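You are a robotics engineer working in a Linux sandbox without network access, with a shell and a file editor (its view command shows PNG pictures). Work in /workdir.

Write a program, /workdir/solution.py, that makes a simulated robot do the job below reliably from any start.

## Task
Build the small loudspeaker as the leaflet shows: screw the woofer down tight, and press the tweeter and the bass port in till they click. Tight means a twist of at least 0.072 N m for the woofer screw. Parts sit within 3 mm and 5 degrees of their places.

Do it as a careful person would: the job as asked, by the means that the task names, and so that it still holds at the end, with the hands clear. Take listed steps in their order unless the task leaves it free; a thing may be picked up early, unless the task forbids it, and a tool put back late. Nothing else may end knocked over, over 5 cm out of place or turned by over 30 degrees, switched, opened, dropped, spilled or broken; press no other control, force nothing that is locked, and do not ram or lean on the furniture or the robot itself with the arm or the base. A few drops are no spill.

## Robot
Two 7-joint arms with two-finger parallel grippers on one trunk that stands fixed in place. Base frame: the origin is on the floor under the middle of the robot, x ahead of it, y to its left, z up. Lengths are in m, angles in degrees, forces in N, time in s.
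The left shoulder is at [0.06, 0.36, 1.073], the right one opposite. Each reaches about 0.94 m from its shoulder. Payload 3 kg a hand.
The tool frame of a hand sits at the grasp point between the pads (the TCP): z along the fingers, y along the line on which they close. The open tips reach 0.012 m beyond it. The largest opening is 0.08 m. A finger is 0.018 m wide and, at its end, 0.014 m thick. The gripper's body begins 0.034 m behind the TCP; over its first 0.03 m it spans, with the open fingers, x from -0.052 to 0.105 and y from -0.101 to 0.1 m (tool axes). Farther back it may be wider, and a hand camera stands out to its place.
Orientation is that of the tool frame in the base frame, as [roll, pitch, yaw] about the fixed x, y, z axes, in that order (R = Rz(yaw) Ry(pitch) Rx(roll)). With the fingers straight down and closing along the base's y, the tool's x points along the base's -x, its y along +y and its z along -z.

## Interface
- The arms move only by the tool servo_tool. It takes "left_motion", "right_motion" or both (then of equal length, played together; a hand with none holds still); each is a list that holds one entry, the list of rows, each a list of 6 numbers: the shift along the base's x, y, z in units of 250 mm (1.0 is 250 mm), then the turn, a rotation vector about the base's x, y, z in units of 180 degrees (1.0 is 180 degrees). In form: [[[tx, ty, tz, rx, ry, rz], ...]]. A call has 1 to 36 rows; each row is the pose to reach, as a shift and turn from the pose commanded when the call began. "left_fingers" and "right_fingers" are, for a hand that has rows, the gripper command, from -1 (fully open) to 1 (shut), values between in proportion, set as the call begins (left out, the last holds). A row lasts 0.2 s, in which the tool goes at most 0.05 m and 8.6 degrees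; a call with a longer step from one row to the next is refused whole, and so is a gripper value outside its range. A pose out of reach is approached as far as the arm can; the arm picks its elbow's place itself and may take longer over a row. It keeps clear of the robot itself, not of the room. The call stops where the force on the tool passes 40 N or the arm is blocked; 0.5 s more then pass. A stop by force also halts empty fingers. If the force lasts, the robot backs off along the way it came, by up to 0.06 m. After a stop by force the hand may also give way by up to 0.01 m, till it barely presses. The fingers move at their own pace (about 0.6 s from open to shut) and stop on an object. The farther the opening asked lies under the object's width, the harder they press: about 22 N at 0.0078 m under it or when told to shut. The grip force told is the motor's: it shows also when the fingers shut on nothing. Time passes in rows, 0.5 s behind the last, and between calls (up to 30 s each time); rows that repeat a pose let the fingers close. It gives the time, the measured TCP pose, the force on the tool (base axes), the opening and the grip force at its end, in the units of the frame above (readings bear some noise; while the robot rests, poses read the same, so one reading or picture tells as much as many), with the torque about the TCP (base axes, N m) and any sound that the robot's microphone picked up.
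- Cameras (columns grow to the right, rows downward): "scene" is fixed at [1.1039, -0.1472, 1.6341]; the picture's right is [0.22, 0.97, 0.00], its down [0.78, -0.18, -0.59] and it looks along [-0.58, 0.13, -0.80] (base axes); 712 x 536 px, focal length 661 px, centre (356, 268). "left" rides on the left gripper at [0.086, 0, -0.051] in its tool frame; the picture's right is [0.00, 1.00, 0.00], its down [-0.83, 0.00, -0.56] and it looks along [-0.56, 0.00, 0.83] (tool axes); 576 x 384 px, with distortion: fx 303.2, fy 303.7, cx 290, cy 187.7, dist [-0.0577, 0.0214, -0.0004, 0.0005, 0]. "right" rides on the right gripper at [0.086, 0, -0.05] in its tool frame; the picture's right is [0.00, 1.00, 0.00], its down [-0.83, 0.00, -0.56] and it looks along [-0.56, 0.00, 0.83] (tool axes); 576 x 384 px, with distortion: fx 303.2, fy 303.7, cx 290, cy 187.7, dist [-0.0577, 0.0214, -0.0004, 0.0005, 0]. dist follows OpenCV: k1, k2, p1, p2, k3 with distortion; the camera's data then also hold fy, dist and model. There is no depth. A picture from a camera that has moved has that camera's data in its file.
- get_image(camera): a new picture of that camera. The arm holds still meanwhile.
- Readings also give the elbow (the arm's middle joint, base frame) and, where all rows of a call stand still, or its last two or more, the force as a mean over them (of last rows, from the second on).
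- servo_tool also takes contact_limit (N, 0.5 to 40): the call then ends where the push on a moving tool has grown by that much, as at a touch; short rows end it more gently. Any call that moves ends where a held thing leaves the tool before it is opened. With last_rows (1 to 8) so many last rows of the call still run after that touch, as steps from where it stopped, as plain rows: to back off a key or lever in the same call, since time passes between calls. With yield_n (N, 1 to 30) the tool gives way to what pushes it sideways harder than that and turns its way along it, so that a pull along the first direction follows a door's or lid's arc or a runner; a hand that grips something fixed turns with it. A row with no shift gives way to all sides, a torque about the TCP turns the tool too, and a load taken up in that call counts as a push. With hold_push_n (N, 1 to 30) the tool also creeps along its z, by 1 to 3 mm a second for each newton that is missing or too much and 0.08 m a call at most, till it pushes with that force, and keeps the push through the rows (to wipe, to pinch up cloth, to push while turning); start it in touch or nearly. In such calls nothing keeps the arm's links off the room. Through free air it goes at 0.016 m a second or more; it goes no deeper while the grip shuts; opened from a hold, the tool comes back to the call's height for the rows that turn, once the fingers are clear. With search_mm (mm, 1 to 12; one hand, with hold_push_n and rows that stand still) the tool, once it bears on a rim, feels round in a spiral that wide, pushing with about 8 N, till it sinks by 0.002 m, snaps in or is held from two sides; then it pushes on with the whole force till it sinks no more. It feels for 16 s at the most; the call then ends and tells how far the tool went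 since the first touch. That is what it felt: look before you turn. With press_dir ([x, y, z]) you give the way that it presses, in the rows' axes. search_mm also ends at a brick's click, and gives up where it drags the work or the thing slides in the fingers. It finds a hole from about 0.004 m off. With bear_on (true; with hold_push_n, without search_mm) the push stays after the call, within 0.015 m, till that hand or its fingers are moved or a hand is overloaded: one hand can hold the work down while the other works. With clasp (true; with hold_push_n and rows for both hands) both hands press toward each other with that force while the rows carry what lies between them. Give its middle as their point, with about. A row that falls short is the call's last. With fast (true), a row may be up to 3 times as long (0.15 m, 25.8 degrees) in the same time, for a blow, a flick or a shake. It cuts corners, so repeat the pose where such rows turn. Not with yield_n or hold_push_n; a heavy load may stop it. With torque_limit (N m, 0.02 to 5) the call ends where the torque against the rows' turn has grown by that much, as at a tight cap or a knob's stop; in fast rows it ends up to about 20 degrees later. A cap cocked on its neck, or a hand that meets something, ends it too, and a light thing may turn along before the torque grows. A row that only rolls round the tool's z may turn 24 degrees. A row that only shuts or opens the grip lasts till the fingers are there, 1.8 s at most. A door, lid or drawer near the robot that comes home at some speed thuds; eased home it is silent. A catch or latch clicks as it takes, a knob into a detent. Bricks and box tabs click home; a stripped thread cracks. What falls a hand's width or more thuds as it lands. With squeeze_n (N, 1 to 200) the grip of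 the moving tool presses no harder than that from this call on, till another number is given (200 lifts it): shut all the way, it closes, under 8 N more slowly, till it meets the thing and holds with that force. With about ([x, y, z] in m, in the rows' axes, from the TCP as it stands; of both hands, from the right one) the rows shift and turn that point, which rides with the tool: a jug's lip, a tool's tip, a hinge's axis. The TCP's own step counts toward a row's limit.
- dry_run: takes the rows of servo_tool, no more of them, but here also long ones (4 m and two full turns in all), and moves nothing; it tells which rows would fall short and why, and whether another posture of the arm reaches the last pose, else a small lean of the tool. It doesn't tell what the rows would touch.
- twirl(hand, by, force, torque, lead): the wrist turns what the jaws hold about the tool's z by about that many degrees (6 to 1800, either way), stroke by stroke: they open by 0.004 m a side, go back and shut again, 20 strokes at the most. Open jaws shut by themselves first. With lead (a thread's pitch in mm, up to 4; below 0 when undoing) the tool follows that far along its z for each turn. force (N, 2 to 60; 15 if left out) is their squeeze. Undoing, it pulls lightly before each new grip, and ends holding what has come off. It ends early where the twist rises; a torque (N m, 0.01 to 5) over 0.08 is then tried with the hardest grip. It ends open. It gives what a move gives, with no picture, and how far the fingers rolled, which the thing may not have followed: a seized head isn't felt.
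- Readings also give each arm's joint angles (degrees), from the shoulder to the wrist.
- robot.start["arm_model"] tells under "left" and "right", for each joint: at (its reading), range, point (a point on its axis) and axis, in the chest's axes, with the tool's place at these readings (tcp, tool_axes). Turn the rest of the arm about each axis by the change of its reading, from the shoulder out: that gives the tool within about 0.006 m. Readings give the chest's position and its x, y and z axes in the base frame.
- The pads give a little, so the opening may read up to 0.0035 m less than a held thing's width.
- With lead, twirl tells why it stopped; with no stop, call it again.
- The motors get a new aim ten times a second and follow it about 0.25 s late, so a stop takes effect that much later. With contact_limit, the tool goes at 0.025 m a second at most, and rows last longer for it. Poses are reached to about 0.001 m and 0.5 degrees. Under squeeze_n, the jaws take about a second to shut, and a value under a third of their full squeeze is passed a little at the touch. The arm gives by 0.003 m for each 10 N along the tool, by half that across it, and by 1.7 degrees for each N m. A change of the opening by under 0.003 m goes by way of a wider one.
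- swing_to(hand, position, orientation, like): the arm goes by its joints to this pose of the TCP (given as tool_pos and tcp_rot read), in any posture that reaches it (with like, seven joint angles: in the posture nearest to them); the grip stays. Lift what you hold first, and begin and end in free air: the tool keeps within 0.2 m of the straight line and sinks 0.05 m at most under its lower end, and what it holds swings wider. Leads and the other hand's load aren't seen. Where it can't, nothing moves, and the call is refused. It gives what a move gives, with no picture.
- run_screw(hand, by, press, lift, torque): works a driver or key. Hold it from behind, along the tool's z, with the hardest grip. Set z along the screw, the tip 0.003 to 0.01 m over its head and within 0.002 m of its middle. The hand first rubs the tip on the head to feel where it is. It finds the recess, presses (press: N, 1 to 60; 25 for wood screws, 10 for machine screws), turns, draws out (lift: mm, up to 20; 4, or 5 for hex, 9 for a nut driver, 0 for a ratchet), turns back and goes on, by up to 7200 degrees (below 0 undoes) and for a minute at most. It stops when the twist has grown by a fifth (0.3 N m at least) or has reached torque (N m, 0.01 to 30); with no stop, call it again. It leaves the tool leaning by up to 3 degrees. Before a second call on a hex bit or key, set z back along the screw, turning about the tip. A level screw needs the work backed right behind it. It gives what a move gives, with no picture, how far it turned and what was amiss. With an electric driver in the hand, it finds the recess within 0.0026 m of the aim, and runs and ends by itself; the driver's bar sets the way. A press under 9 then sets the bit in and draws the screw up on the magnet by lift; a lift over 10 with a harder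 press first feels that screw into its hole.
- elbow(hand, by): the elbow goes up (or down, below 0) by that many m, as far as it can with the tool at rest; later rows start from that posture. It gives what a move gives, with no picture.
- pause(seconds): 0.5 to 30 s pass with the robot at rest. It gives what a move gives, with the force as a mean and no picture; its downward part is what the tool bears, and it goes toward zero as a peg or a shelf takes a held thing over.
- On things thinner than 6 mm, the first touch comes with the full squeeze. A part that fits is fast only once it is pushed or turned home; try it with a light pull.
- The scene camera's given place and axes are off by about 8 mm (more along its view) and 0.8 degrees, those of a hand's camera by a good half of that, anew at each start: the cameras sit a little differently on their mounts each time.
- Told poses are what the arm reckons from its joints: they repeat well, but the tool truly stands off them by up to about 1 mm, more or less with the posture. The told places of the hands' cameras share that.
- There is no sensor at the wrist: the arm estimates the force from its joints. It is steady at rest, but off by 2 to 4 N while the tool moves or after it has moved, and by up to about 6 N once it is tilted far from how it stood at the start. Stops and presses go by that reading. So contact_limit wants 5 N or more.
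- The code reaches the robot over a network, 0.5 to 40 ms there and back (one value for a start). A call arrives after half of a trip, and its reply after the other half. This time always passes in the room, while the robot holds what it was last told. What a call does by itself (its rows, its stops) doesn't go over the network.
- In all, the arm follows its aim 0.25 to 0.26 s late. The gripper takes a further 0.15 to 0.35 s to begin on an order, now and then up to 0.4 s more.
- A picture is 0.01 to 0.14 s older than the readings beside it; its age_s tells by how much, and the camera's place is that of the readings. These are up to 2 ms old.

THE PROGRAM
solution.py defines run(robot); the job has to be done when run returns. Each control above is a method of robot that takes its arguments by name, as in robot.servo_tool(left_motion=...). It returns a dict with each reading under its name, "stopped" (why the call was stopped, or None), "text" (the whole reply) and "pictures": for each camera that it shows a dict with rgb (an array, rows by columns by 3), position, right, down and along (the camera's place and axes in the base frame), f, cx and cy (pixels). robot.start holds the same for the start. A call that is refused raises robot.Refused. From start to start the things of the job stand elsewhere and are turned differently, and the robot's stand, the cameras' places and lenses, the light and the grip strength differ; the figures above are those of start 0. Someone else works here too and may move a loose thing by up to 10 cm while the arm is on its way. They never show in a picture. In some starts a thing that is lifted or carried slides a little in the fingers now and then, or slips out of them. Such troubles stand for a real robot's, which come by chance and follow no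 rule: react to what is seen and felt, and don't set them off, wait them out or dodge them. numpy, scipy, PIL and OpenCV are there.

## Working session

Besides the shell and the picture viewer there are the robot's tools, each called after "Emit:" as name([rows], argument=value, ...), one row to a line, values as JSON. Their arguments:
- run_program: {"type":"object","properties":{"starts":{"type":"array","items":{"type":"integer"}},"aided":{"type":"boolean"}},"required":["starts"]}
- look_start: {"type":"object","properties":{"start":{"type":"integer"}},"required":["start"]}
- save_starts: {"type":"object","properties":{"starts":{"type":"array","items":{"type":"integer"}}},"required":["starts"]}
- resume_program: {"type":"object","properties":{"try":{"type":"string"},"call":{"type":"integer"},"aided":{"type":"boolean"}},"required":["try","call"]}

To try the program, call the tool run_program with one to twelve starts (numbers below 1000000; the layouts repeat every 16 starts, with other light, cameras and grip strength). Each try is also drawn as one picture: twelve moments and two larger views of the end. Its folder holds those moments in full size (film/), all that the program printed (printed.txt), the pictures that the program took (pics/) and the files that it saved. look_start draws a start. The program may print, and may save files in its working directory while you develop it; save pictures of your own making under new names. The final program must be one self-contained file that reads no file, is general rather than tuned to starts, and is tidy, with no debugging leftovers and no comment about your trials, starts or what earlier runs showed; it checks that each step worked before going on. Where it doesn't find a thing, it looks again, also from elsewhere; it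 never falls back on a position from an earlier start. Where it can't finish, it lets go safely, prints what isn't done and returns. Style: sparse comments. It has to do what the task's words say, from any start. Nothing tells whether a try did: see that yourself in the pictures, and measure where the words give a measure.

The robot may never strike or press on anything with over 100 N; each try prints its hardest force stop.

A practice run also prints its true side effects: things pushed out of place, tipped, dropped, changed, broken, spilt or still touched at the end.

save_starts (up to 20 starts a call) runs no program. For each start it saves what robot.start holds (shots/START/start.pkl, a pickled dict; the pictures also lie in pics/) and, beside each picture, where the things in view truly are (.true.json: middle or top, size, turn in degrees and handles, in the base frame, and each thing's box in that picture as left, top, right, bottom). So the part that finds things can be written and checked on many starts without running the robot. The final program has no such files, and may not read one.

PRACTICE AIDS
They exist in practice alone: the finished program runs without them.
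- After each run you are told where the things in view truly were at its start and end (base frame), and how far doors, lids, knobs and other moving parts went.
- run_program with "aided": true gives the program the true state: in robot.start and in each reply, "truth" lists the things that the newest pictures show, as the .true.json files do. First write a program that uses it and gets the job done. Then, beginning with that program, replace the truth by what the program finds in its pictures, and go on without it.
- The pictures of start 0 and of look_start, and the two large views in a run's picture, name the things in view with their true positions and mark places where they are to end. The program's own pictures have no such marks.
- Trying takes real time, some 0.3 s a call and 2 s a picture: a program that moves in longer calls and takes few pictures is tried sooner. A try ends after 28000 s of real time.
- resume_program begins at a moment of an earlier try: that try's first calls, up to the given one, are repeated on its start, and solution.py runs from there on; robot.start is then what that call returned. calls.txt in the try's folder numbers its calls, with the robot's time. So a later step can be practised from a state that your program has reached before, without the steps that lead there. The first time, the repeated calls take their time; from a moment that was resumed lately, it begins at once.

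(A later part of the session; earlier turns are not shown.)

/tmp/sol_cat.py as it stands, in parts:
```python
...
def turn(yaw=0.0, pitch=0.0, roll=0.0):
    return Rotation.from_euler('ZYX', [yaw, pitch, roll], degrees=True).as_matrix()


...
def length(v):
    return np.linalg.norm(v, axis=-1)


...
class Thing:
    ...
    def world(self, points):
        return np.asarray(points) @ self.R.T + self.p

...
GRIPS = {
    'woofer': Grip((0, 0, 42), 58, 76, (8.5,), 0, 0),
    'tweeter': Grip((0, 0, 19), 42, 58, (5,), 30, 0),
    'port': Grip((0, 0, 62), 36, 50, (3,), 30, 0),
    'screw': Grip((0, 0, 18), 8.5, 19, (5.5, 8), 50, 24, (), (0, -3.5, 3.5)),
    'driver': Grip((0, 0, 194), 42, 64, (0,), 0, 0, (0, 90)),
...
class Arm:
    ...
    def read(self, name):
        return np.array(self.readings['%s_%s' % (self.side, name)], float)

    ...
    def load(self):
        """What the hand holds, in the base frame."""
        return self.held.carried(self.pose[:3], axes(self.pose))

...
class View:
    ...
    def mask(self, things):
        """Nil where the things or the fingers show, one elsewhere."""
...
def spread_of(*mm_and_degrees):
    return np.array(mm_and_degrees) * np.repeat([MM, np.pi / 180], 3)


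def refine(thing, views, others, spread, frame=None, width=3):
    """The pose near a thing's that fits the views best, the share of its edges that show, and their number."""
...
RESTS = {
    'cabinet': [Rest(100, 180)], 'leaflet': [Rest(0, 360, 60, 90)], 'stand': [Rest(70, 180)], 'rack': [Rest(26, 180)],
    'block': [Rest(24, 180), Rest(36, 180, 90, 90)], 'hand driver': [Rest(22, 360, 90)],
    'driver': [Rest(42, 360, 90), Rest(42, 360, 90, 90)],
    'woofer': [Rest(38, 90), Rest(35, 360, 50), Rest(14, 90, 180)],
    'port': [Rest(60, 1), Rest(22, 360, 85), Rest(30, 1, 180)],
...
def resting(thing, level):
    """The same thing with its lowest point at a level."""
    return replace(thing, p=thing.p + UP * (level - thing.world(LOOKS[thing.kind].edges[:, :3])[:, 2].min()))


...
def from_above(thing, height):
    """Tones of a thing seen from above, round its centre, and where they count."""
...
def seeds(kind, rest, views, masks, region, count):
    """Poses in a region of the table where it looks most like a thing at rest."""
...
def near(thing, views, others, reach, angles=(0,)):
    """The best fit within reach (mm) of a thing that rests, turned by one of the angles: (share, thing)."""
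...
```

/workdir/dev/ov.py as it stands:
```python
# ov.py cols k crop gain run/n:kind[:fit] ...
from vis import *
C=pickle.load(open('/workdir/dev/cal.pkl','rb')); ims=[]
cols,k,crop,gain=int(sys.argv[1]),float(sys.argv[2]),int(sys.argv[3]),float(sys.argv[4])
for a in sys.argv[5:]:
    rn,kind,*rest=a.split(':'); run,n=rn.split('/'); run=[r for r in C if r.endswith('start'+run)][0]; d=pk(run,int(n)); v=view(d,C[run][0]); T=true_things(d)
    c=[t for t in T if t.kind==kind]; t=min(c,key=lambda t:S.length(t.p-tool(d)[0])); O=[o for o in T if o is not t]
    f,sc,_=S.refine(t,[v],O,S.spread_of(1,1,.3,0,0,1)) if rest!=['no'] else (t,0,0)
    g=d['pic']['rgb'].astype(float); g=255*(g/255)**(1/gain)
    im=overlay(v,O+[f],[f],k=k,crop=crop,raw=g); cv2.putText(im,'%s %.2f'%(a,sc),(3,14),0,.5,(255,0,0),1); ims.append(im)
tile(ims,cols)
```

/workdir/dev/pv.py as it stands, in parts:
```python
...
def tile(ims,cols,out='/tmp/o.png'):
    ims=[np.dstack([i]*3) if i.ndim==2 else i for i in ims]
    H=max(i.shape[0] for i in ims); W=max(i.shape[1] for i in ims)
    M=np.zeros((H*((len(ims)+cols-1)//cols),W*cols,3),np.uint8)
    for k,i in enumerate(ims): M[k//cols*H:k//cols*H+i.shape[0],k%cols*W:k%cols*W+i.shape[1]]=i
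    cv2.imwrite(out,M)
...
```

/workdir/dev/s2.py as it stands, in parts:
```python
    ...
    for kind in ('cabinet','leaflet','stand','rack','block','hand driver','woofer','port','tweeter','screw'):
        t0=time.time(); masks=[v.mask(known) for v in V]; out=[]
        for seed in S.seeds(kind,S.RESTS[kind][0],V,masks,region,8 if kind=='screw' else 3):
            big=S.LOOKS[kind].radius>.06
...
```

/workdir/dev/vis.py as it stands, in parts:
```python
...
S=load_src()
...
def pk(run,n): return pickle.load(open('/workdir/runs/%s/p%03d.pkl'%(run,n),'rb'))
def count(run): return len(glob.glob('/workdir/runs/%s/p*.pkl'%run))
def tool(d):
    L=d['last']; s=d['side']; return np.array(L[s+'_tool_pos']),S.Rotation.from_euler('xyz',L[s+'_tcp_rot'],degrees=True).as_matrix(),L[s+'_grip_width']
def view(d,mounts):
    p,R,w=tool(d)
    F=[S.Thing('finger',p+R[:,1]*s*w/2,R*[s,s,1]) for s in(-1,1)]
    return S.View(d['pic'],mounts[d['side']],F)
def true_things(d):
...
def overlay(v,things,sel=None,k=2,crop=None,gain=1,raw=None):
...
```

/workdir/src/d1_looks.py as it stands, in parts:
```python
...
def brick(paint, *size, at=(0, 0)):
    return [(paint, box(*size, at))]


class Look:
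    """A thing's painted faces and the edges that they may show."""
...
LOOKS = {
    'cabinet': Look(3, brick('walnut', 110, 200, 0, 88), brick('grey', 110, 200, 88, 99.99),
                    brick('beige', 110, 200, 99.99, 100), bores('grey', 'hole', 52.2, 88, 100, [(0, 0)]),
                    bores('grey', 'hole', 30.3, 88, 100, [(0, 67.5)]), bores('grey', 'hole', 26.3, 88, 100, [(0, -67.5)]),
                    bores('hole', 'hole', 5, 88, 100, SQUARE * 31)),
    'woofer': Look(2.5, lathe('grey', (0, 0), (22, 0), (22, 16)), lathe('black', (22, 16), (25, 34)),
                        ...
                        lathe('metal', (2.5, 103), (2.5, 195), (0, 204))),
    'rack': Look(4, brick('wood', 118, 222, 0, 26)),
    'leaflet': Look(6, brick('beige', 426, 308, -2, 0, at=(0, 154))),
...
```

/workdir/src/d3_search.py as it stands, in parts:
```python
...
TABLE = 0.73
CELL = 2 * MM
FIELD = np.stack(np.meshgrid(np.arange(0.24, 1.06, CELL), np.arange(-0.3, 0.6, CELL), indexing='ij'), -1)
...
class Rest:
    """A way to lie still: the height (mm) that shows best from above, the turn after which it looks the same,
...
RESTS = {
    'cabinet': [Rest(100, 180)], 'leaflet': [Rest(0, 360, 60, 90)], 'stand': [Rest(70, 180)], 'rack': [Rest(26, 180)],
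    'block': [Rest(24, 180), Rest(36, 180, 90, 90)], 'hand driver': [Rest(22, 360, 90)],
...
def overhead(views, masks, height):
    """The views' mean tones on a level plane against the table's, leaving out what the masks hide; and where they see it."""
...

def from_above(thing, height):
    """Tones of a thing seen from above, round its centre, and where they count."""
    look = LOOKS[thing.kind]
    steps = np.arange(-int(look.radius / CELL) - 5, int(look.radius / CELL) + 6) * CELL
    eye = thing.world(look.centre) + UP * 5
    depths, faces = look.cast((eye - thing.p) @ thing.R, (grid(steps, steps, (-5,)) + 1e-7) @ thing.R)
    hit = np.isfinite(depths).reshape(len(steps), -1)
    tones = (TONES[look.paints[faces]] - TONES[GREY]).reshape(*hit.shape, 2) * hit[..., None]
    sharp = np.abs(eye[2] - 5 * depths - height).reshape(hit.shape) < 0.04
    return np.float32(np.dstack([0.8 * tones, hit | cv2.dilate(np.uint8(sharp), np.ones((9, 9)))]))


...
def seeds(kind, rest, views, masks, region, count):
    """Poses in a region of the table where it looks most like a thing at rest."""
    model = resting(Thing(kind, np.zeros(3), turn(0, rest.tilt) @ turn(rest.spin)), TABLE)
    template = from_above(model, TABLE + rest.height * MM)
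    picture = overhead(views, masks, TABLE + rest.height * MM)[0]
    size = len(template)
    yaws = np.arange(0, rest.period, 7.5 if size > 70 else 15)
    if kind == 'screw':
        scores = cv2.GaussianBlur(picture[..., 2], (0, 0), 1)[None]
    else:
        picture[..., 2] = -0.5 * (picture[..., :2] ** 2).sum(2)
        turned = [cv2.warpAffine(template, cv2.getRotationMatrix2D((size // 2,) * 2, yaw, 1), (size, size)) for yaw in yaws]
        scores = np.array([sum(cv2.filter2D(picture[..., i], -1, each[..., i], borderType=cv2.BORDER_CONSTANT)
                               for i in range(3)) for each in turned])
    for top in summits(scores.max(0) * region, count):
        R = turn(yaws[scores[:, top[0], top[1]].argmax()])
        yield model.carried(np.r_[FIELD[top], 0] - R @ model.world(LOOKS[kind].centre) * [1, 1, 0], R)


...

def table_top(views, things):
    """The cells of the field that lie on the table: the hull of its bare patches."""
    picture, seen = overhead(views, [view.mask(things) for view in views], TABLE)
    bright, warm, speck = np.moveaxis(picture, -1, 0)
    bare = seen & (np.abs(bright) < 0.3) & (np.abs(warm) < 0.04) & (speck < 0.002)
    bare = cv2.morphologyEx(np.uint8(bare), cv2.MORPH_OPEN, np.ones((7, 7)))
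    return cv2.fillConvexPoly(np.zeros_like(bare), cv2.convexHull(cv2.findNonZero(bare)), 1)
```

View /tmp/o.png

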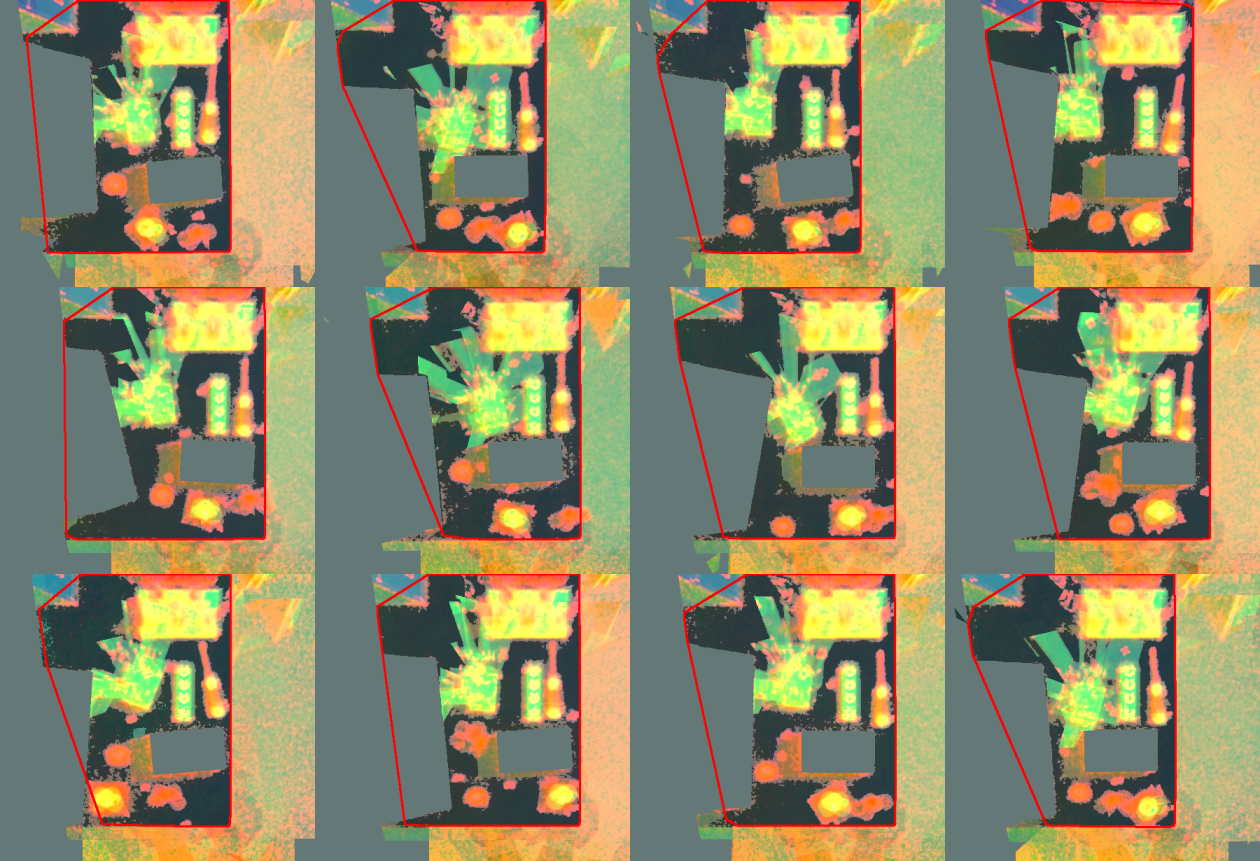

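```bash
cd /workdir && python - <<'EOF'
s=open('/workdir/src/d3_search.py').read()
s=s.replace("""        scores = cv2.GaussianBlur(picture[..., 2], (0, 0), 1)[None]
""","""        scores = (cv2.GaussianBlur(picture[..., 2], (0, 0), 1) - 2 * cv2.GaussianBlur(picture[..., 2], (0, 0), 9))[None]
""")
s=s[:s.index("def table_top")]+'''def table_top(views, things):
    """The two far corners of the table, as far as it shows bare."""
    picture, seen = overhead(views, [view.mask(things) for view in views], TABLE)
    bright, warm, speck = np.moveaxis(picture, -1, 0)
    bare = seen & (np.abs(bright) < 0.3) & (np.abs(warm) < 0.04) & (speck < 0.003)
    points = FIELD[cv2.morphologyEx(np.uint8(bare), cv2.MORPH_OPEN, np.ones((7, 7))) > 0]
    return np.percentile(points, [0.1, 99.9], axis=0)
'''
open('/workdir/src/d3_search.py','w').write(s)
s=open('/workdir/dev/s2.py').read()
s=s.replace("        t0=time.time(); masks","        if kind=='stand': B=S.table_top(V,known); region=((S.FIELD>B[0]-.004)&(S.FIELD<B[1])).all(-1); print('   table',(B*1000).round().ravel())\n        t0=time.time(); masks")
s=s.replace("8 if kind=='screw' else 3","9 if kind=='screw' else 3")
open('/workdir/dev/s2.py','w').write(s)
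EOF
cd dev; python s2.py 0:12 | grep -v -e woofer -e port -e tweeter -e cabinet -e block -e hand -e stand
```

```text
034_start10
   leaflet 0.12 0.06 0.13 t1.5
   table [ 336.  -60. 1058.  526.]
   rack 0.35 0.06 0.20 t0.7
   screw 0.23 0.59/1>0.4 0.17 0.32/6>8.0 0.53/3>0.7 0.41/6>2.1 0.51 0.21 0.20 t0.5
034_start5
   leaflet 0.11 0.18 0.10 t1.4
   table [ 338.  -60. 1058.  530.]
   rack 0.11 0.05 0.23 t0.7
   screw 0.17 0.15 0.45/1>1.8 0.22 0.46/3>0.4 0.39/3>0.5 0.24 0.13 0.31/3>1.9 t0.5
034_start6
   leaflet 0.07 0.07 0.10 t1.5
   table [ 338.  -60. 1058.  520.]
   rack 0.40 0.24 0.05 t0.7
   screw 0.24 0.13 0.47/4>0.2 0.51/1>0.2 0.40/2>0.6 0.37/4>0.9 0.15 0.24 0.21 t0.4
034_start7
   leaflet 0.11 0.14 0.11 t1.4
   table [ 340. -110. 1058.  478.]
   rack 0.05 0.23 0.35 t0.7
   screw 0.18 0.18 0.14 0.58/3>1.7 0.55/4>0.7 0.50/4>0.6 0.20 0.44/2>2.2 0.19 t0.5
034_start8
   leaflet 0.06 0.07 0.08 t1.4
   table [ 338. -158. 1058.  414.]
   rack 0.06 0.21 0.34 t0.7
   screw 0.21 0.26 0.20 0.62/1>0.4 0.22 0.51/5>0.4 0.33 0.50/5>0.2 0.40/2>0.5 t0.5
034_start9
   leaflet 0.10 0.06 0.10 t1.4
   table [ 338. -160. 1058.  436.]
   rack 0.05 0.17 0.29 t0.7
   screw 0.21 0.62/4>1.4 0.11 0.14 0.46/4>1.0 0.18 0.39/4>0.5 0.16 0.19 t0.4
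035_start27
   leaflet 0.06 0.08 0.10 t1.5
   table [ 340. -158. 1058.  466.]
   rack 0.06 0.25 0.39 t0.7
   screw 0.22 0.27 0.65/1>1.4 0.13 0.43 0.60/1>1.3 0.27 0.56/3>1.5 0.20 t0.4
035_start28
   leaflet 0.10 0.06 0.02 t1.6
   table [ 338. -158. 1058.  412.]
   rack 0.05 0.22 0.33 t0.7
   screw 0.23 0.21 0.61/1>0.9 0.25 0.47/4>0.3 0.52/5>0.8 0.16 0.17 0.19 t0.5
035_start29
   leaflet 0.11 0.11 0.07 t1.5
   table [ 338.  -60. 1058.  482.]
   rack 0.14 0.06 0.22 t0.7
   screw 0.25 0.15 0.47/3>1.4 0.28 0.31 0.40/3>1.3 0.21 0.33/3>7.3 0.19 t0.5
035_start30
   leaflet 0.08 0.11 0.08 t1.5
   table [ 340. -158. 1058.  418.]
   rack 0.27 0.43 0.04 t0.7
   screw 0.26 0.18 0.55/3>0.3 0.27 0.45/3>0.8 0.52/2>0.2 0.47/3>0.7 0.20 0.20 t0.4
035_start31
   leaflet 0.10 0.07 0.18 t1.4
   table [ 340. -160. 1058.  440.]
   rack 0.06 0.21 0.15 t0.7
   screw 0.21 0.60/1>0.9 0.13 0.25 0.56/2>1.1 0.48/4>0.8 0.19 0.42 0.32/5>1.6 t0.4
035_start37
   leaflet 0.08 0.12 0.08 t1.4
   table [ 338.  -58. 1058.  532.]
   rack 0.05 0.18 0.24 t0.7
   screw 0.16 0.16 0.17 0.53/1>1.0 0.22 0.54/3>0.9 0.16 0.47/1>0.7 0.17 t0.5
```

```bash
cd /workdir/dev && cat > s1.py <<'EOF'
from vis import *
C=pickle.load(open('/workdir/dev/cal.pkl','rb')); ims=[]
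for run in list(C)[6:7]:
    M,c,O=C[run]; V=[view(pk(run,n),M) for n in range(1,10)]; cab=S.Thing('cabinet',*c); O=[S.Thing(*o) for o in O]
    masks=[v.mask([cab]) for v in V]; P,seen=S.overhead(V,masks,.73); region=np.ones(seen.shape)
    L=[o for o in O if o.kind=='leaflet'][0]; print(L.p,L.yaw,S.near(L,V,[cab],10)[0])
    for s in S.seeds('leaflet',S.RESTS['leaflet'][0],V,masks,region,3): print(s.p,s.yaw,s.tilt)
    ims.append(np.uint8(np.clip(P[...,0]*120+120,0,255))[::-1,::-1])
    r=S.RESTS['leaflet'][0]; model = S.resting(S.Thing('leaflet', np.zeros(3), S.turn(0, r.tilt) @ S.turn(r.spin)), .73); T=S.from_above(model,.73)
    ims.append(np.uint8(T[...,0]*200+T[...,2]*100))
    rack=S.Thing('rack',np.array([.935,-.012,.73])); sc,f=S.near(rack,V,[cab],10); print(sc,f.p,f.yaw)
    ims+=[overlay(V[i],[f],k=1.6,crop=420) for i in (4,8)]
tile(ims,4)
EOF
python s1.py
```

```text
[0.58 0.23 0.73] -9.999999999999998 0.6559643087437129
[0.75 0.47 0.73] 135.0 59.999999999999986
[0.71 0.53 0.73] -172.5 59.999999999999986
[0.6  0.34 0.73] 30.000000000000004 59.999999999999986
0.3832032647232173 [ 0.94 -0.02  0.73] 0.13618579916371382
```

View /tmp/o.png

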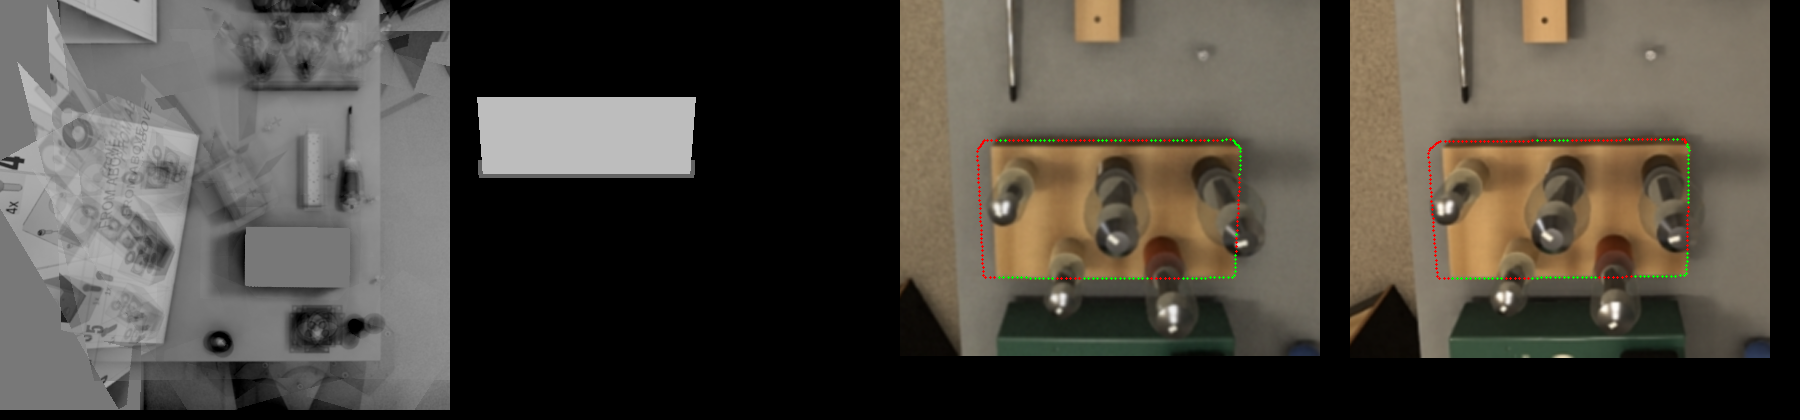

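```bash
cd /workdir && python - <<'EOF'
s=open('/workdir/src/d3_search.py').read()
s=s.replace("""    return np.float32(np.dstack([0.8 * tones, hit | cv2.dilate(np.uint8(sharp), np.ones((9, 9)))]))
""","""    counts = cv2.dilate(np.uint8(sharp), np.ones((11, 11)))[..., None]
    return np.float32(np.dstack([0.8 * tones * counts, counts]))
""")
s=s.replace("int(look.radius / CELL) - 5, int(look.radius / CELL) + 6","int(look.radius / CELL) - 6, int(look.radius / CELL) + 7")
s=s.replace("'rack': [Rest(26, 180)]","'rack': [Rest(30, 180)]")
open('/workdir/src/d3_search.py','w').write(s)
s=open('/workdir/src/d1_looks.py').read()
s=s.replace("brick('wood', 118, 222, 0, 26)","brick('wood', 116, 210, 0, 30)")
open('/workdir/src/d1_looks.py','w').write(s)
EOF
cd dev; cat > s1.py <<'EOF'
from vis import *
C=pickle.load(open('/workdir/dev/cal.pkl','rb')); ims=[]
R=[]
for run in list(C)[6:9]:
    M,c,O=C[run]; V=[view(pk(run,n),M) for n in range(1,10)]; cab=S.Thing('cabinet',*c); O=[S.Thing(*o) for o in O]
    y=[o for o in O if o.kind=='block'][0].p[1]+.015
    for w,l,h in [(116,210,30),(116,210,26),(116,210,22),(116,210,34),(112,210,30),(120,210,30),(116,206,30),(116,214,30),(112,206,30)]:
        S.LOOKS['rack']=S.Look(4,S.brick('wood',w,l,0,h)); sc,f=S.near(S.Thing('rack',np.array([.935,y,.73])),V,[cab],10); print((w,l,h),round(sc,2),end=' ')
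    print(f.p*1000)
EOF
python s1.py;  python s2.py 0:12 | grep -e leaf -e rack | paste - -
```

```text
(116, 210, 30) 0.46 (116, 210, 26) 0.47 (116, 210, 22) 0.34 (116, 210, 34) 0.33 (112, 210, 30) 0.38 (120, 210, 30) 0.35 (116, 206, 30) 0.46 (116, 214, 30) 0.38 (112, 206, 30) 0.38 [936.83 -11.07 730.  ]
(116, 210, 30) 0.36 (116, 210, 26) 0.42 (116, 210, 22) 0.41 (116, 210, 34) 0.27 (112, 210, 30) 0.36 (120, 210, 30) 0.28 (116, 206, 30) 0.35 (116, 214, 30) 0.31 (112, 206, 30) 0.34 [935.46 -12.93 730.  ]
(116, 210, 30) 0.42 (116, 210, 26) 0.44 (116, 210, 22) 0.36 (116, 210, 34) 0.34 (112, 210, 30) 0.38 (120, 210, 30) 0.35 (116, 206, 30) 0.41 (116, 214, 30) 0.35 (112, 206, 30) 0.36 [934.38  85.46 730.  ]
   leaflet 0.09 0.14 0.09 t1.5	   rack 0.38 0.13 0.06 t0.7
   leaflet 0.13 0.14 0.19 t1.5	   rack 0.11 0.05 0.31 t0.7
   leaflet 0.08 0.07 0.07 t1.5	   rack 0.43 0.23 0.16 t0.7
   leaflet 0.07 0.11 0.07 t1.4	   rack 0.06 0.23 0.15 t0.7
   leaflet 0.09 0.06 0.08 t1.5	   rack 0.42 0.06 0.20 t0.7
   leaflet 0.16 0.14 0.07 t1.4	   rack 0.16 0.05 0.37 t0.7
   leaflet 0.12 0.15 0.10 t1.4	   rack 0.25 0.06 0.46 t0.7
   leaflet 0.09 0.10 0.09 t1.5	   rack 0.05 0.20 0.37 t0.7
   leaflet 0.09 0.10 0.08 t1.5	   rack 0.13 0.06 0.21 t0.7
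   leaflet 0.16 0.09 0.11 t1.5	   rack 0.49 0.26 0.05 t0.7
   leaflet 0.10 0.11 0.05 t1.5	   rack 0.07 0.19 0.13 t0.7
   leaflet 0.16 0.11 0.20 t1.5	   rack 0.05 0.17 0.24 t0.7
```

```bash
cd /workdir && sed -i "s/brick('wood', 116, 210, 0, 30)/brick('wood', 116, 208, 0, 27)/" src/d1_looks.py && sed -i "s/'rack': \[Rest(30, 180)\]/'rack': [Rest(27, 180)]/" src/d3_search.py && cd dev && cat > s1.py <<'EOF'
from vis import *
C=pickle.load(open('/workdir/dev/cal.pkl','rb')); ims=[]
for run in list(C)[6:7]+list(C)[11:]:
    M,c,O=C[run]; V=[view(pk(run,n),M) for n in range(1,10)]; cab=S.Thing('cabinet',*c); O=[S.Thing(*o) for o in O]
    masks=[v.mask([cab]) for v in V]; P,seen=S.overhead(V,masks,.73); region=np.ones(seen.shape)
    L=[o for o in O if o.kind=='leaflet'][0]; print(L.p,L.yaw)
    for s in S.seeds('leaflet',S.RESTS['leaflet'][0],V,masks,region,4): print('  ',s.p,s.yaw)
    for s in S.seeds('rack',S.RESTS['rack'][0],V,masks,region,5): print('  r',s.p,s.yaw)
    P,seen=S.overhead(V,masks,.757); print(P[340:350,120:160:6,0].mean(0),P[340:350,120:160:6,1].mean(0))
EOF
python s1.py
```

```text
[0.58 0.23 0.73] -9.999999999999998
   [0.6  0.39 0.73] 44.99999999999998
   [0.56 0.43 0.73] -135.00000000000003
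   [0.72 0.44 0.73] 22.500000000000004
   [0.57 0.44 0.73] -127.50000000000003
  r [0.73 0.12 0.73] 105.00000000000001
  r [0.72 0.14 0.73] 142.5
  r [0.71 0.06 0.73] 15.000000000000002
  r [ 0.74 -0.24  0.73] 89.99999999999999
  r [ 0.71 -0.24  0.73] 89.99999999999999
[ 0.06  0.11  0.05 -0.21 -0.4  -0.3  -0.09] [0.51 0.46 0.32 0.23 0.12 0.24 0.31]
[0.59 0.3  0.73] 5.0
   [0.67 0.49 0.73] -172.5
   [0.68 0.46 0.73] 7.499999999999974
   [0.6  0.43 0.73] 7.499999999999974
   [ 0.59 -0.3   0.73] -1.9083328088781104e-14
  r [0.71 0.15 0.73] 15.000000000000002
  r [0.72 0.2  0.73] 97.5
  r [0.72 0.22 0.73] 142.5
  r [0.93 0.09 0.73] 0.0
  r [ 0.77 -0.12  0.73] 89.99999999999999
[0.06 0.15 0.18 0.01 0.12 0.13 0.11] [0.12 0.05 0.   0.02 0.28 0.26 0.26]
```

```bash
cd /workdir && python - <<'EOF'
s=open('/workdir/src/d3_search.py').read()
s=s.replace("""    counts = cv2.dilate(np.uint8(sharp), np.ones((11, 11)))[..., None]
    return np.float32(np.dstack([0.8 * tones * counts, counts]))
""","""    return contrasts(np.float32(tones)) * cv2.dilate(np.uint8(sharp), np.ones((11, 11)))[..., None]
""")
s=s.replace('''def from_above(thing, height):
    """Tones of a thing seen from above, round its centre, and where they count."""''','''def contrasts(tones):
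    return np.tanh((tones - cv2.GaussianBlur(tones, (0, 0), 4)) * np.float32([5, 8]))


def from_above(thing, height):
    """Contrasts of a thing seen from above, round its centre, as far as they lie near a height."""''')
s=s.replace("""        picture[..., 2] = -0.5 * (picture[..., :2] ** 2).sum(2)
""","""        picture = contrasts(picture[..., :2])
""").replace("for i in range(3)) for each","for i in (0, 1)) for each").replace("7.5 if size > 70 else 15","min(15, 360 / round(size / 2.5))")
open('/workdir/src/d3_search.py','w').write(s)
EOF
cd dev; python s2.py 0:12 > /tmp/s2.txt; for k in leaflet stand rack block "hand driver" cabinet woofer port tweeter; do echo $k $(grep "  $k" /tmp/s2.txt | sed "s/ *$k//; s/ t[0-9.]*/ |/"); done; grep screw /tmp/s2.txt; grep leaflet /tmp/s2.txt | head -1
```

```text
leaflet 0.63/1>2.8 0.63/23>2.8 0.28 | 0.60/1>3.0 0.39 0.11 | 0.61/6>2.8 0.30 0.51/29>11.3 | 0.57/1>4.3 0.57/22>4.2 0.52 | 0.66/5>3.7 0.46 0.11 | 0.25 0.24 0.69/6>2.3 | 0.31 0.28 0.49 | 0.66/2>3.8 0.42 0.41 | 0.72/8>3.0 0.48 0.48 | 0.67/2>3.4 0.54/28>12.6 0.47 | 0.59/3>1.9 0.43 0.41 | 0.58/5>2.7 0.39 0.27 |
stand 0.59/4>1.6 0.18 0.18 | 0.48/1>0.5 0.15 0.16 | 0.59/2>0.9 0.23 0.58/22>1.0 | 0.53/3>2.0 0.27 0.52/17>2.0 | 0.59/2>1.5 0.32 0.23 | 0.52/2>0.6 0.18 0.10 | 0.64/2>1.2 0.22 0.31/27>11.2 | 0.59/2>0.7 0.26 0.23 | 0.64/1>0.7 0.06 0.22 | 0.65/0>0.9 0.26 0.20 | 0.60/2>0.4 0.24 0.29 | 0.59/1>1.2 0.17 0.18 |
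rack 0.42 0.19 0.23 | 0.30 0.18 0.23 | 0.47 0.17 0.19 | 0.41 0.21 0.22 | 0.42 0.19 0.18 | 0.37 0.18 0.25 | 0.47 0.21 0.34 | 0.43 0.23 0.39 | 0.45 0.21 0.19 | 0.51 0.22 0.34 | 0.43 0.25 0.37 | 0.45 0.18 0.18 |
block 0.74/1>0.5 0.07 0.07 | 0.52/1>0.5 0.07 0.07 | 0.68/1>0.6 0.06 0.08 | 0.71/1>1.2 0.09 0.06 | 0.71/1>0.5 0.07 0.07 | 0.62/1>0.2 0.08 0.07 | 0.76/1>1.3 0.07 0.08 | 0.72/1>0.1 0.08 0.07 | 0.77/1>1.0 0.06 0.08 | 0.78/1>0.1 0.10 0.13 | 0.72/1>0.2 0.08 0.08 | 0.67/1>0.6 0.08 0.09 |
hand driver 0.49/5>1.3 0.26 0.08 | 0.44/1>2.3 0.21 0.08 | 0.51/2>1.6 0.27 0.28 | 0.53/2>1.6 0.23 0.15 | 0.48/1>1.0 0.21 0.24 | 0.48/3>0.9 0.22 0.10 | 0.54/3>0.6 0.27 0.09 | 0.47/5>1.3 0.24 0.07 | 0.51/2>1.9 0.24 0.19 | 0.52/3>1.2 0.29 0.20 | 0.49/4>1.1 0.21 0.08 | 0.51/1>0.9 0.22 0.08 |
cabinet 0.73/1>0.4 0.25 0.27 | 0.63/1>0.4 0.22 0.22 | 0.73/1>0.1 0.25 0.25 | 0.67/1>0.5 0.24 0.24 | 0.62/0>0.3 0.24 0.24 | 0.67/1>0.1 0.24 0.21 | 0.80/1>0.1 0.30 0.28 | 0.74/1>0.1 0.26 0.26 | 0.72/1>0.2 0.26 0.26 | 0.78/1>0.2 0.27 0.28 | 0.73/1>0.2 0.27 0.25 | 0.74/1>0.2 0.26 0.25 |
woofer 0.85/2>1.5 0.17 0.09 | 0.73/2>1.3 0.09 0.08 | 0.84/0>0.8 0.19 0.23 | 0.71/1>0.8 0.14 0.07 | 0.81/1>0.7 0.07 0.19 | 0.81/0>0.7 0.17 0.10 | 0.89/1>0.9 0.12 0.17 | 0.84/2>1.1 0.13 0.08 | 0.81/1>0.5 0.22 0.11 | 0.87/0>0.5 0.13 0.20 | 0.81/1>0.3 0.06 0.07 | 0.84/0>0.7 0.10 0.20 |
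port 0.87/0>1.1 0.13 0.08 | 0.69/2>1.7 0.13 0.04 | 0.86/0>0.4 0.13 0.09 | 0.70/2>1.4 0.15 0.08 | 0.75/1>0.8 0.14 0.04 | 0.75/2>0.8 0.15 0.04 | 0.90/1>0.5 0.16 0.19 | 0.77/2>0.3 0.14 0.08 | 0.79/1>0.9 0.12 0.04 | 0.83/1>0.6 0.13 0.09 | 0.79/1>0.7 0.18 0.15 | 0.79/0>1.6 0.14 0.13 |
tweeter 0.75/1>1.8 0.10 0.30 | 0.70/1>1.9 0.16 0.07 | 0.77/1>1.3 0.09 0.04 | 0.66/2>1.2 0.08 0.11 | 0.74/1>0.8 0.04 0.14 | 0.71/3>1.2 0.09 0.07 | 0.77/1>0.9 0.13 0.11 | 0.73/1>0.8 0.07 0.06 | 0.70/2>0.3 0.05 0.12 | 0.75/1>0.9 0.11 0.10 | 0.79/2>0.6 0.35 0.12 | 0.72/1>1.4 0.04 0.22 |
   screw 0.23 0.59/1>0.4 0.17 0.32/6>8.0 0.53/3>0.7 0.41/6>2.1 0.51 0.21 0.20 t0.5
   screw 0.17 0.15 0.45/1>1.8 0.46/3>0.4 0.39/3>0.5 0.24 0.31/3>1.9 0.32 0.19 t0.5
   screw 0.24 0.13 0.47/4>0.2 0.51/1>0.2 0.40/2>0.6 0.37/4>0.9 0.15 0.24 0.21 t0.5
   screw 0.18 0.14 0.58/3>1.7 0.55/4>0.7 0.50/4>0.6 0.44/2>2.2 0.11 0.20 0.11 t0.5
   screw 0.26 0.20 0.62/1>0.4 0.51/5>0.4 0.50/5>0.2 0.40/2>0.5 0.28 0.50 0.23 t0.5
   screw 0.62/4>1.4 0.11 0.14 0.46/4>1.0 0.39/4>0.5 0.16 0.31/6>0.4 0.25 0.23 t0.5
   screw 0.27 0.65/1>1.4 0.13 0.60/1>1.3 0.27 0.56/3>1.5 0.20 0.48/2>2.0 0.24 t0.5
   screw 0.23 0.61/1>0.9 0.47/4>0.3 0.52/5>0.8 0.16 0.48/1>0.9 0.22 0.22 0.30 t0.5
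   screw 0.25 0.15 0.47/3>1.4 0.40/3>1.3 0.21 0.33/3>7.3 0.19 0.37/1>0.4 0.20 t0.5
   screw 0.26 0.18 0.55/3>0.3 0.45/3>0.8 0.52/2>0.2 0.47/3>0.7 0.27 0.56 0.21 t0.5
   screw 0.21 0.60/1>0.9 0.13 0.56/2>1.1 0.17 0.48/4>0.8 0.19 0.32/5>1.6 0.19 t0.5
   screw 0.16 0.17 0.53/1>1.0 0.54/3>0.9 0.16 0.47/1>0.7 0.44/4>0.6 0.17 0.31 t0.5
   leaflet 0.63/1>2.8 0.63/23>2.8 0.28 t2.3
```

```bash
cd /workdir/dev && cat > s4.py <<'EOF'
from vis import *
from collections import defaultdict
C=pickle.load(open('/workdir/dev/cal.pkl','rb')); G=defaultdict(list); rng=np.random.default_rng(0)
for run in C:
    M,c,O=C[run]
    for n in range(18,count(run)+1):
        d=pk(run,n)
        if not d['tag'].startswith('locate<take'): continue
        v=view(d,M); T=true_things(d); p,R,w=tool(d)
        t=min([t for t in T if t.kind in S.GRIPS],key=lambda t:S.length(t.world(np.array(S.GRIPS[t.kind].point)/1000)-p+S.UP*.025))
        if t.true_tilt>2: continue
        oth=[o for o in T if o is not t]
        g=S.replace(t,p=t.p+np.r_[rng.uniform(-4,4,2),0]/1000)
        sc,f=S.near(g,[v],oth,8)
        # wrong place
        g=S.replace(t,p=t.p+np.r_[rng.choice([-1,1],2)*rng.uniform(18,40,2),0]/1000); sw=S.near(g,[v],oth,8)[0]
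        e=(f.p-t.p)@S.turn(S.Rotation.from_matrix(R@S.DOWN).as_euler('ZYX',degrees=True)[0])*1000
        G[t.kind].append([sc,sw,e[0],e[1],f.yaw-t.yaw])
        if sc<.35 or np.abs(e).max()>2.2: print(run,n,t.kind,round(sc,2),e)
for k,x in G.items(): x=np.array(x); print(k,len(x),'share',np.percentile(x[:,0],[0,10,50]),'wrong',np.percentile(x[:,1],[50,90,100]),'err mean',x[:,2:].mean(0),'sd',x[:,2:].std(0))
EOF
python s4.py
```

```text
034_start10 39 screw 0.6 [-2.44  1.81  0.  ]
034_start5 25 screw 0.54 [-3.06  0.62  0.  ]
034_start7 21 screw 0.48 [ 1.22 -2.37  0.  ]
034_start8 21 screw 0.4 [ 2.37 -0.49  0.  ]
034_start8 29 screw 0.51 [ 2.85 -0.65  0.  ]
034_start8 40 driver 0.69 [ 2.32 -0.86  0.  ]
034_start9 25 screw 0.5 [2.49 1.87 0.  ]
035_start27 46 tweeter 0.79 [ 2.25 -0.53  0.  ]
035_start28 44 tweeter 0.73 [ 1.71 -2.25  0.  ]
035_start30 44 tweeter 0.75 [ 2.3  -0.05  0.  ]
035_start37 46 driver 0.32 [-0.3   5.57  0.  ]
035_start37 53 tweeter 0.73 [2.9  1.54 0.  ]
woofer 12 share [0.63 0.66 0.74] wrong [0.06 0.1  0.17] err mean [ 0.33  0.22 -0.11] sd [0.62 0.81 0.27]
screw 42 share [0.36 0.41 0.53] wrong [0.05 0.18 0.25] err mean [0.4  0.13 0.  ] sd [1.22 0.89 0.  ]
port 10 share [0.57 0.59 0.67] wrong [0.04 0.11 0.16] err mean [0.57 0.52 0.  ] sd [0.73 0.85 0.  ]
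cabinet 6 share [0.5  0.51 0.58] wrong [0.05 0.05 0.05] err mean [-0.02 -0.21  0.11] sd [0.58 0.62 0.17]
driver 10 share [0.32 0.46 0.63] wrong [0.1  0.11 0.11] err mean [ 0.7  -0.1   0.35] sd [0.86 2.07 0.72]
tweeter 12 share [0.44 0.54 0.73] wrong [0.05 0.08 0.09] err mean [ 1.74 -0.19  0.  ] sd [0.57 0.87 0.  ]
```

```bash
cd /workdir/dev && python dims.py tweeter "take,add_view"; python ov.py 5 3 300 1.6 37/53:tweeter:no 30/44:tweeter:no 5/25:screw:no 8/29:screw:no 37/46:driver:no
```

```text
tweeter fits 180 score [0.51 0.84 0.95]
circ 10.0 18.0             n 4225 found 1.00 d(r|x,y,z) [-0.03  0.    0.11] mad 0.32
circ 19.5 24.5             n 288 found 0.94 d(r|x,y,z) [ 0.25  0.   -0.17] mad 0.30
circ 21.0 13.5             n 4527 found 1.00 d(r|x,y,z) [-0.03  0.    0.46] mad 0.33
circ 21.0 23.7             n 5476 found 0.99 d(r|x,y,z) [ 0.05  0.   -0.14] mad 0.18
circ 7.6 21.3              n 670 found 1.00 d(r|x,y,z) [ 0.23  0.   -0.19] mad 0.21
limb 10.0 18.0             n 574 found 1.00 d(r|x,y,z) [0.26 0.   0.  ] mad 0.26
limb 21.0 13.5             n 1192 found 1.00 d(r|x,y,z) [0.03 0.   0.  ] mad 0.22
```

View /tmp/o.png

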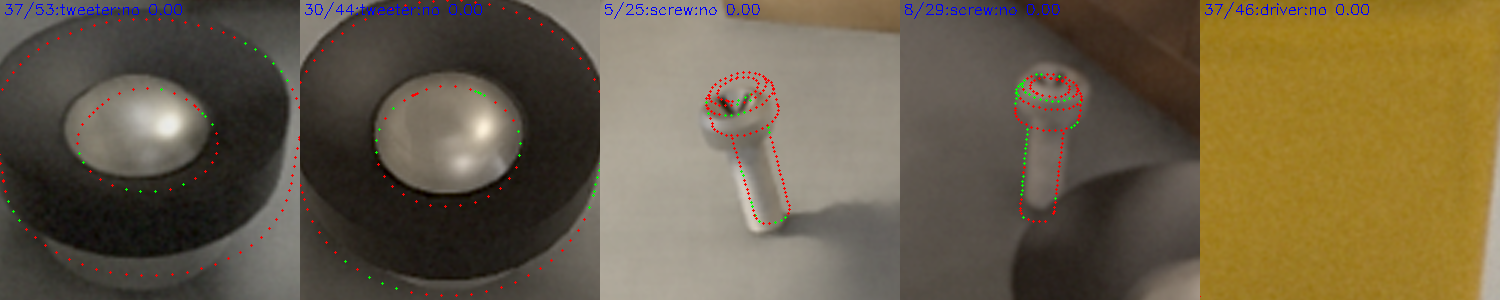

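```bash
cd /workdir/dev && cat > s5.py <<'EOF'
from vis import *
from collections import defaultdict
C=pickle.load(open('/workdir/dev/cal.pkl','rb')); G=defaultdict(list)
for run in C:
    M,c,O=C[run]; V=[view(pk(run,n),M) for n in range(1,18)]; T=[S.Thing('cabinet',*c)]+[S.Thing(*o) for o in O]
    for t in T:
        f,sc,n=S.refine(t,V,[o for o in T if o is not t],S.spread_of(2,2,2,0,0,1)); G[t.kind].append([*(f.p-t.p)*1000,sc])
for k,x in G.items(): x=np.array(x); print(k.ljust(12),len(x),'mean',np.median(x,0),'sd',x.std(0))
EOF
python s5.py
```

```text
cabinet      12 mean [-0.   -0.01 -0.05  0.71] sd [0.06 0.06 0.14 0.08]
woofer       12 mean [-0.45  0.09 -0.17  0.8 ] sd [0.59 0.45 0.32 0.06]
screw        48 mean [ 0.07 -0.05  0.1   0.48] sd [0.78 0.52 0.99 0.08]
tweeter      12 mean [-0.11  0.47  1.37  0.78] sd [0.64 0.5  0.33 0.06]
port         12 mean [-0.35  0.03  0.59  0.78] sd [0.51 0.58 0.34 0.07]
driver       12 mean [-0.04 -0.51  0.89  0.62] sd [0.81 0.8  0.58 0.07]
block        12 mean [-0.05 -0.01  0.02  0.7 ] sd [0.51 0.63 0.79 0.06]
hand driver  12 mean [-0.61 -1.07 -0.25  0.47] sd [0.53 0.94 0.61 0.03]
stand        12 mean [-0.04  0.56  0.35  0.71] sd [0.67 0.66 0.43 0.07]
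leaflet      12 mean [-0.08  0.78  4.94  0.78] sd [1.94 0.8  0.54 0.06]
```

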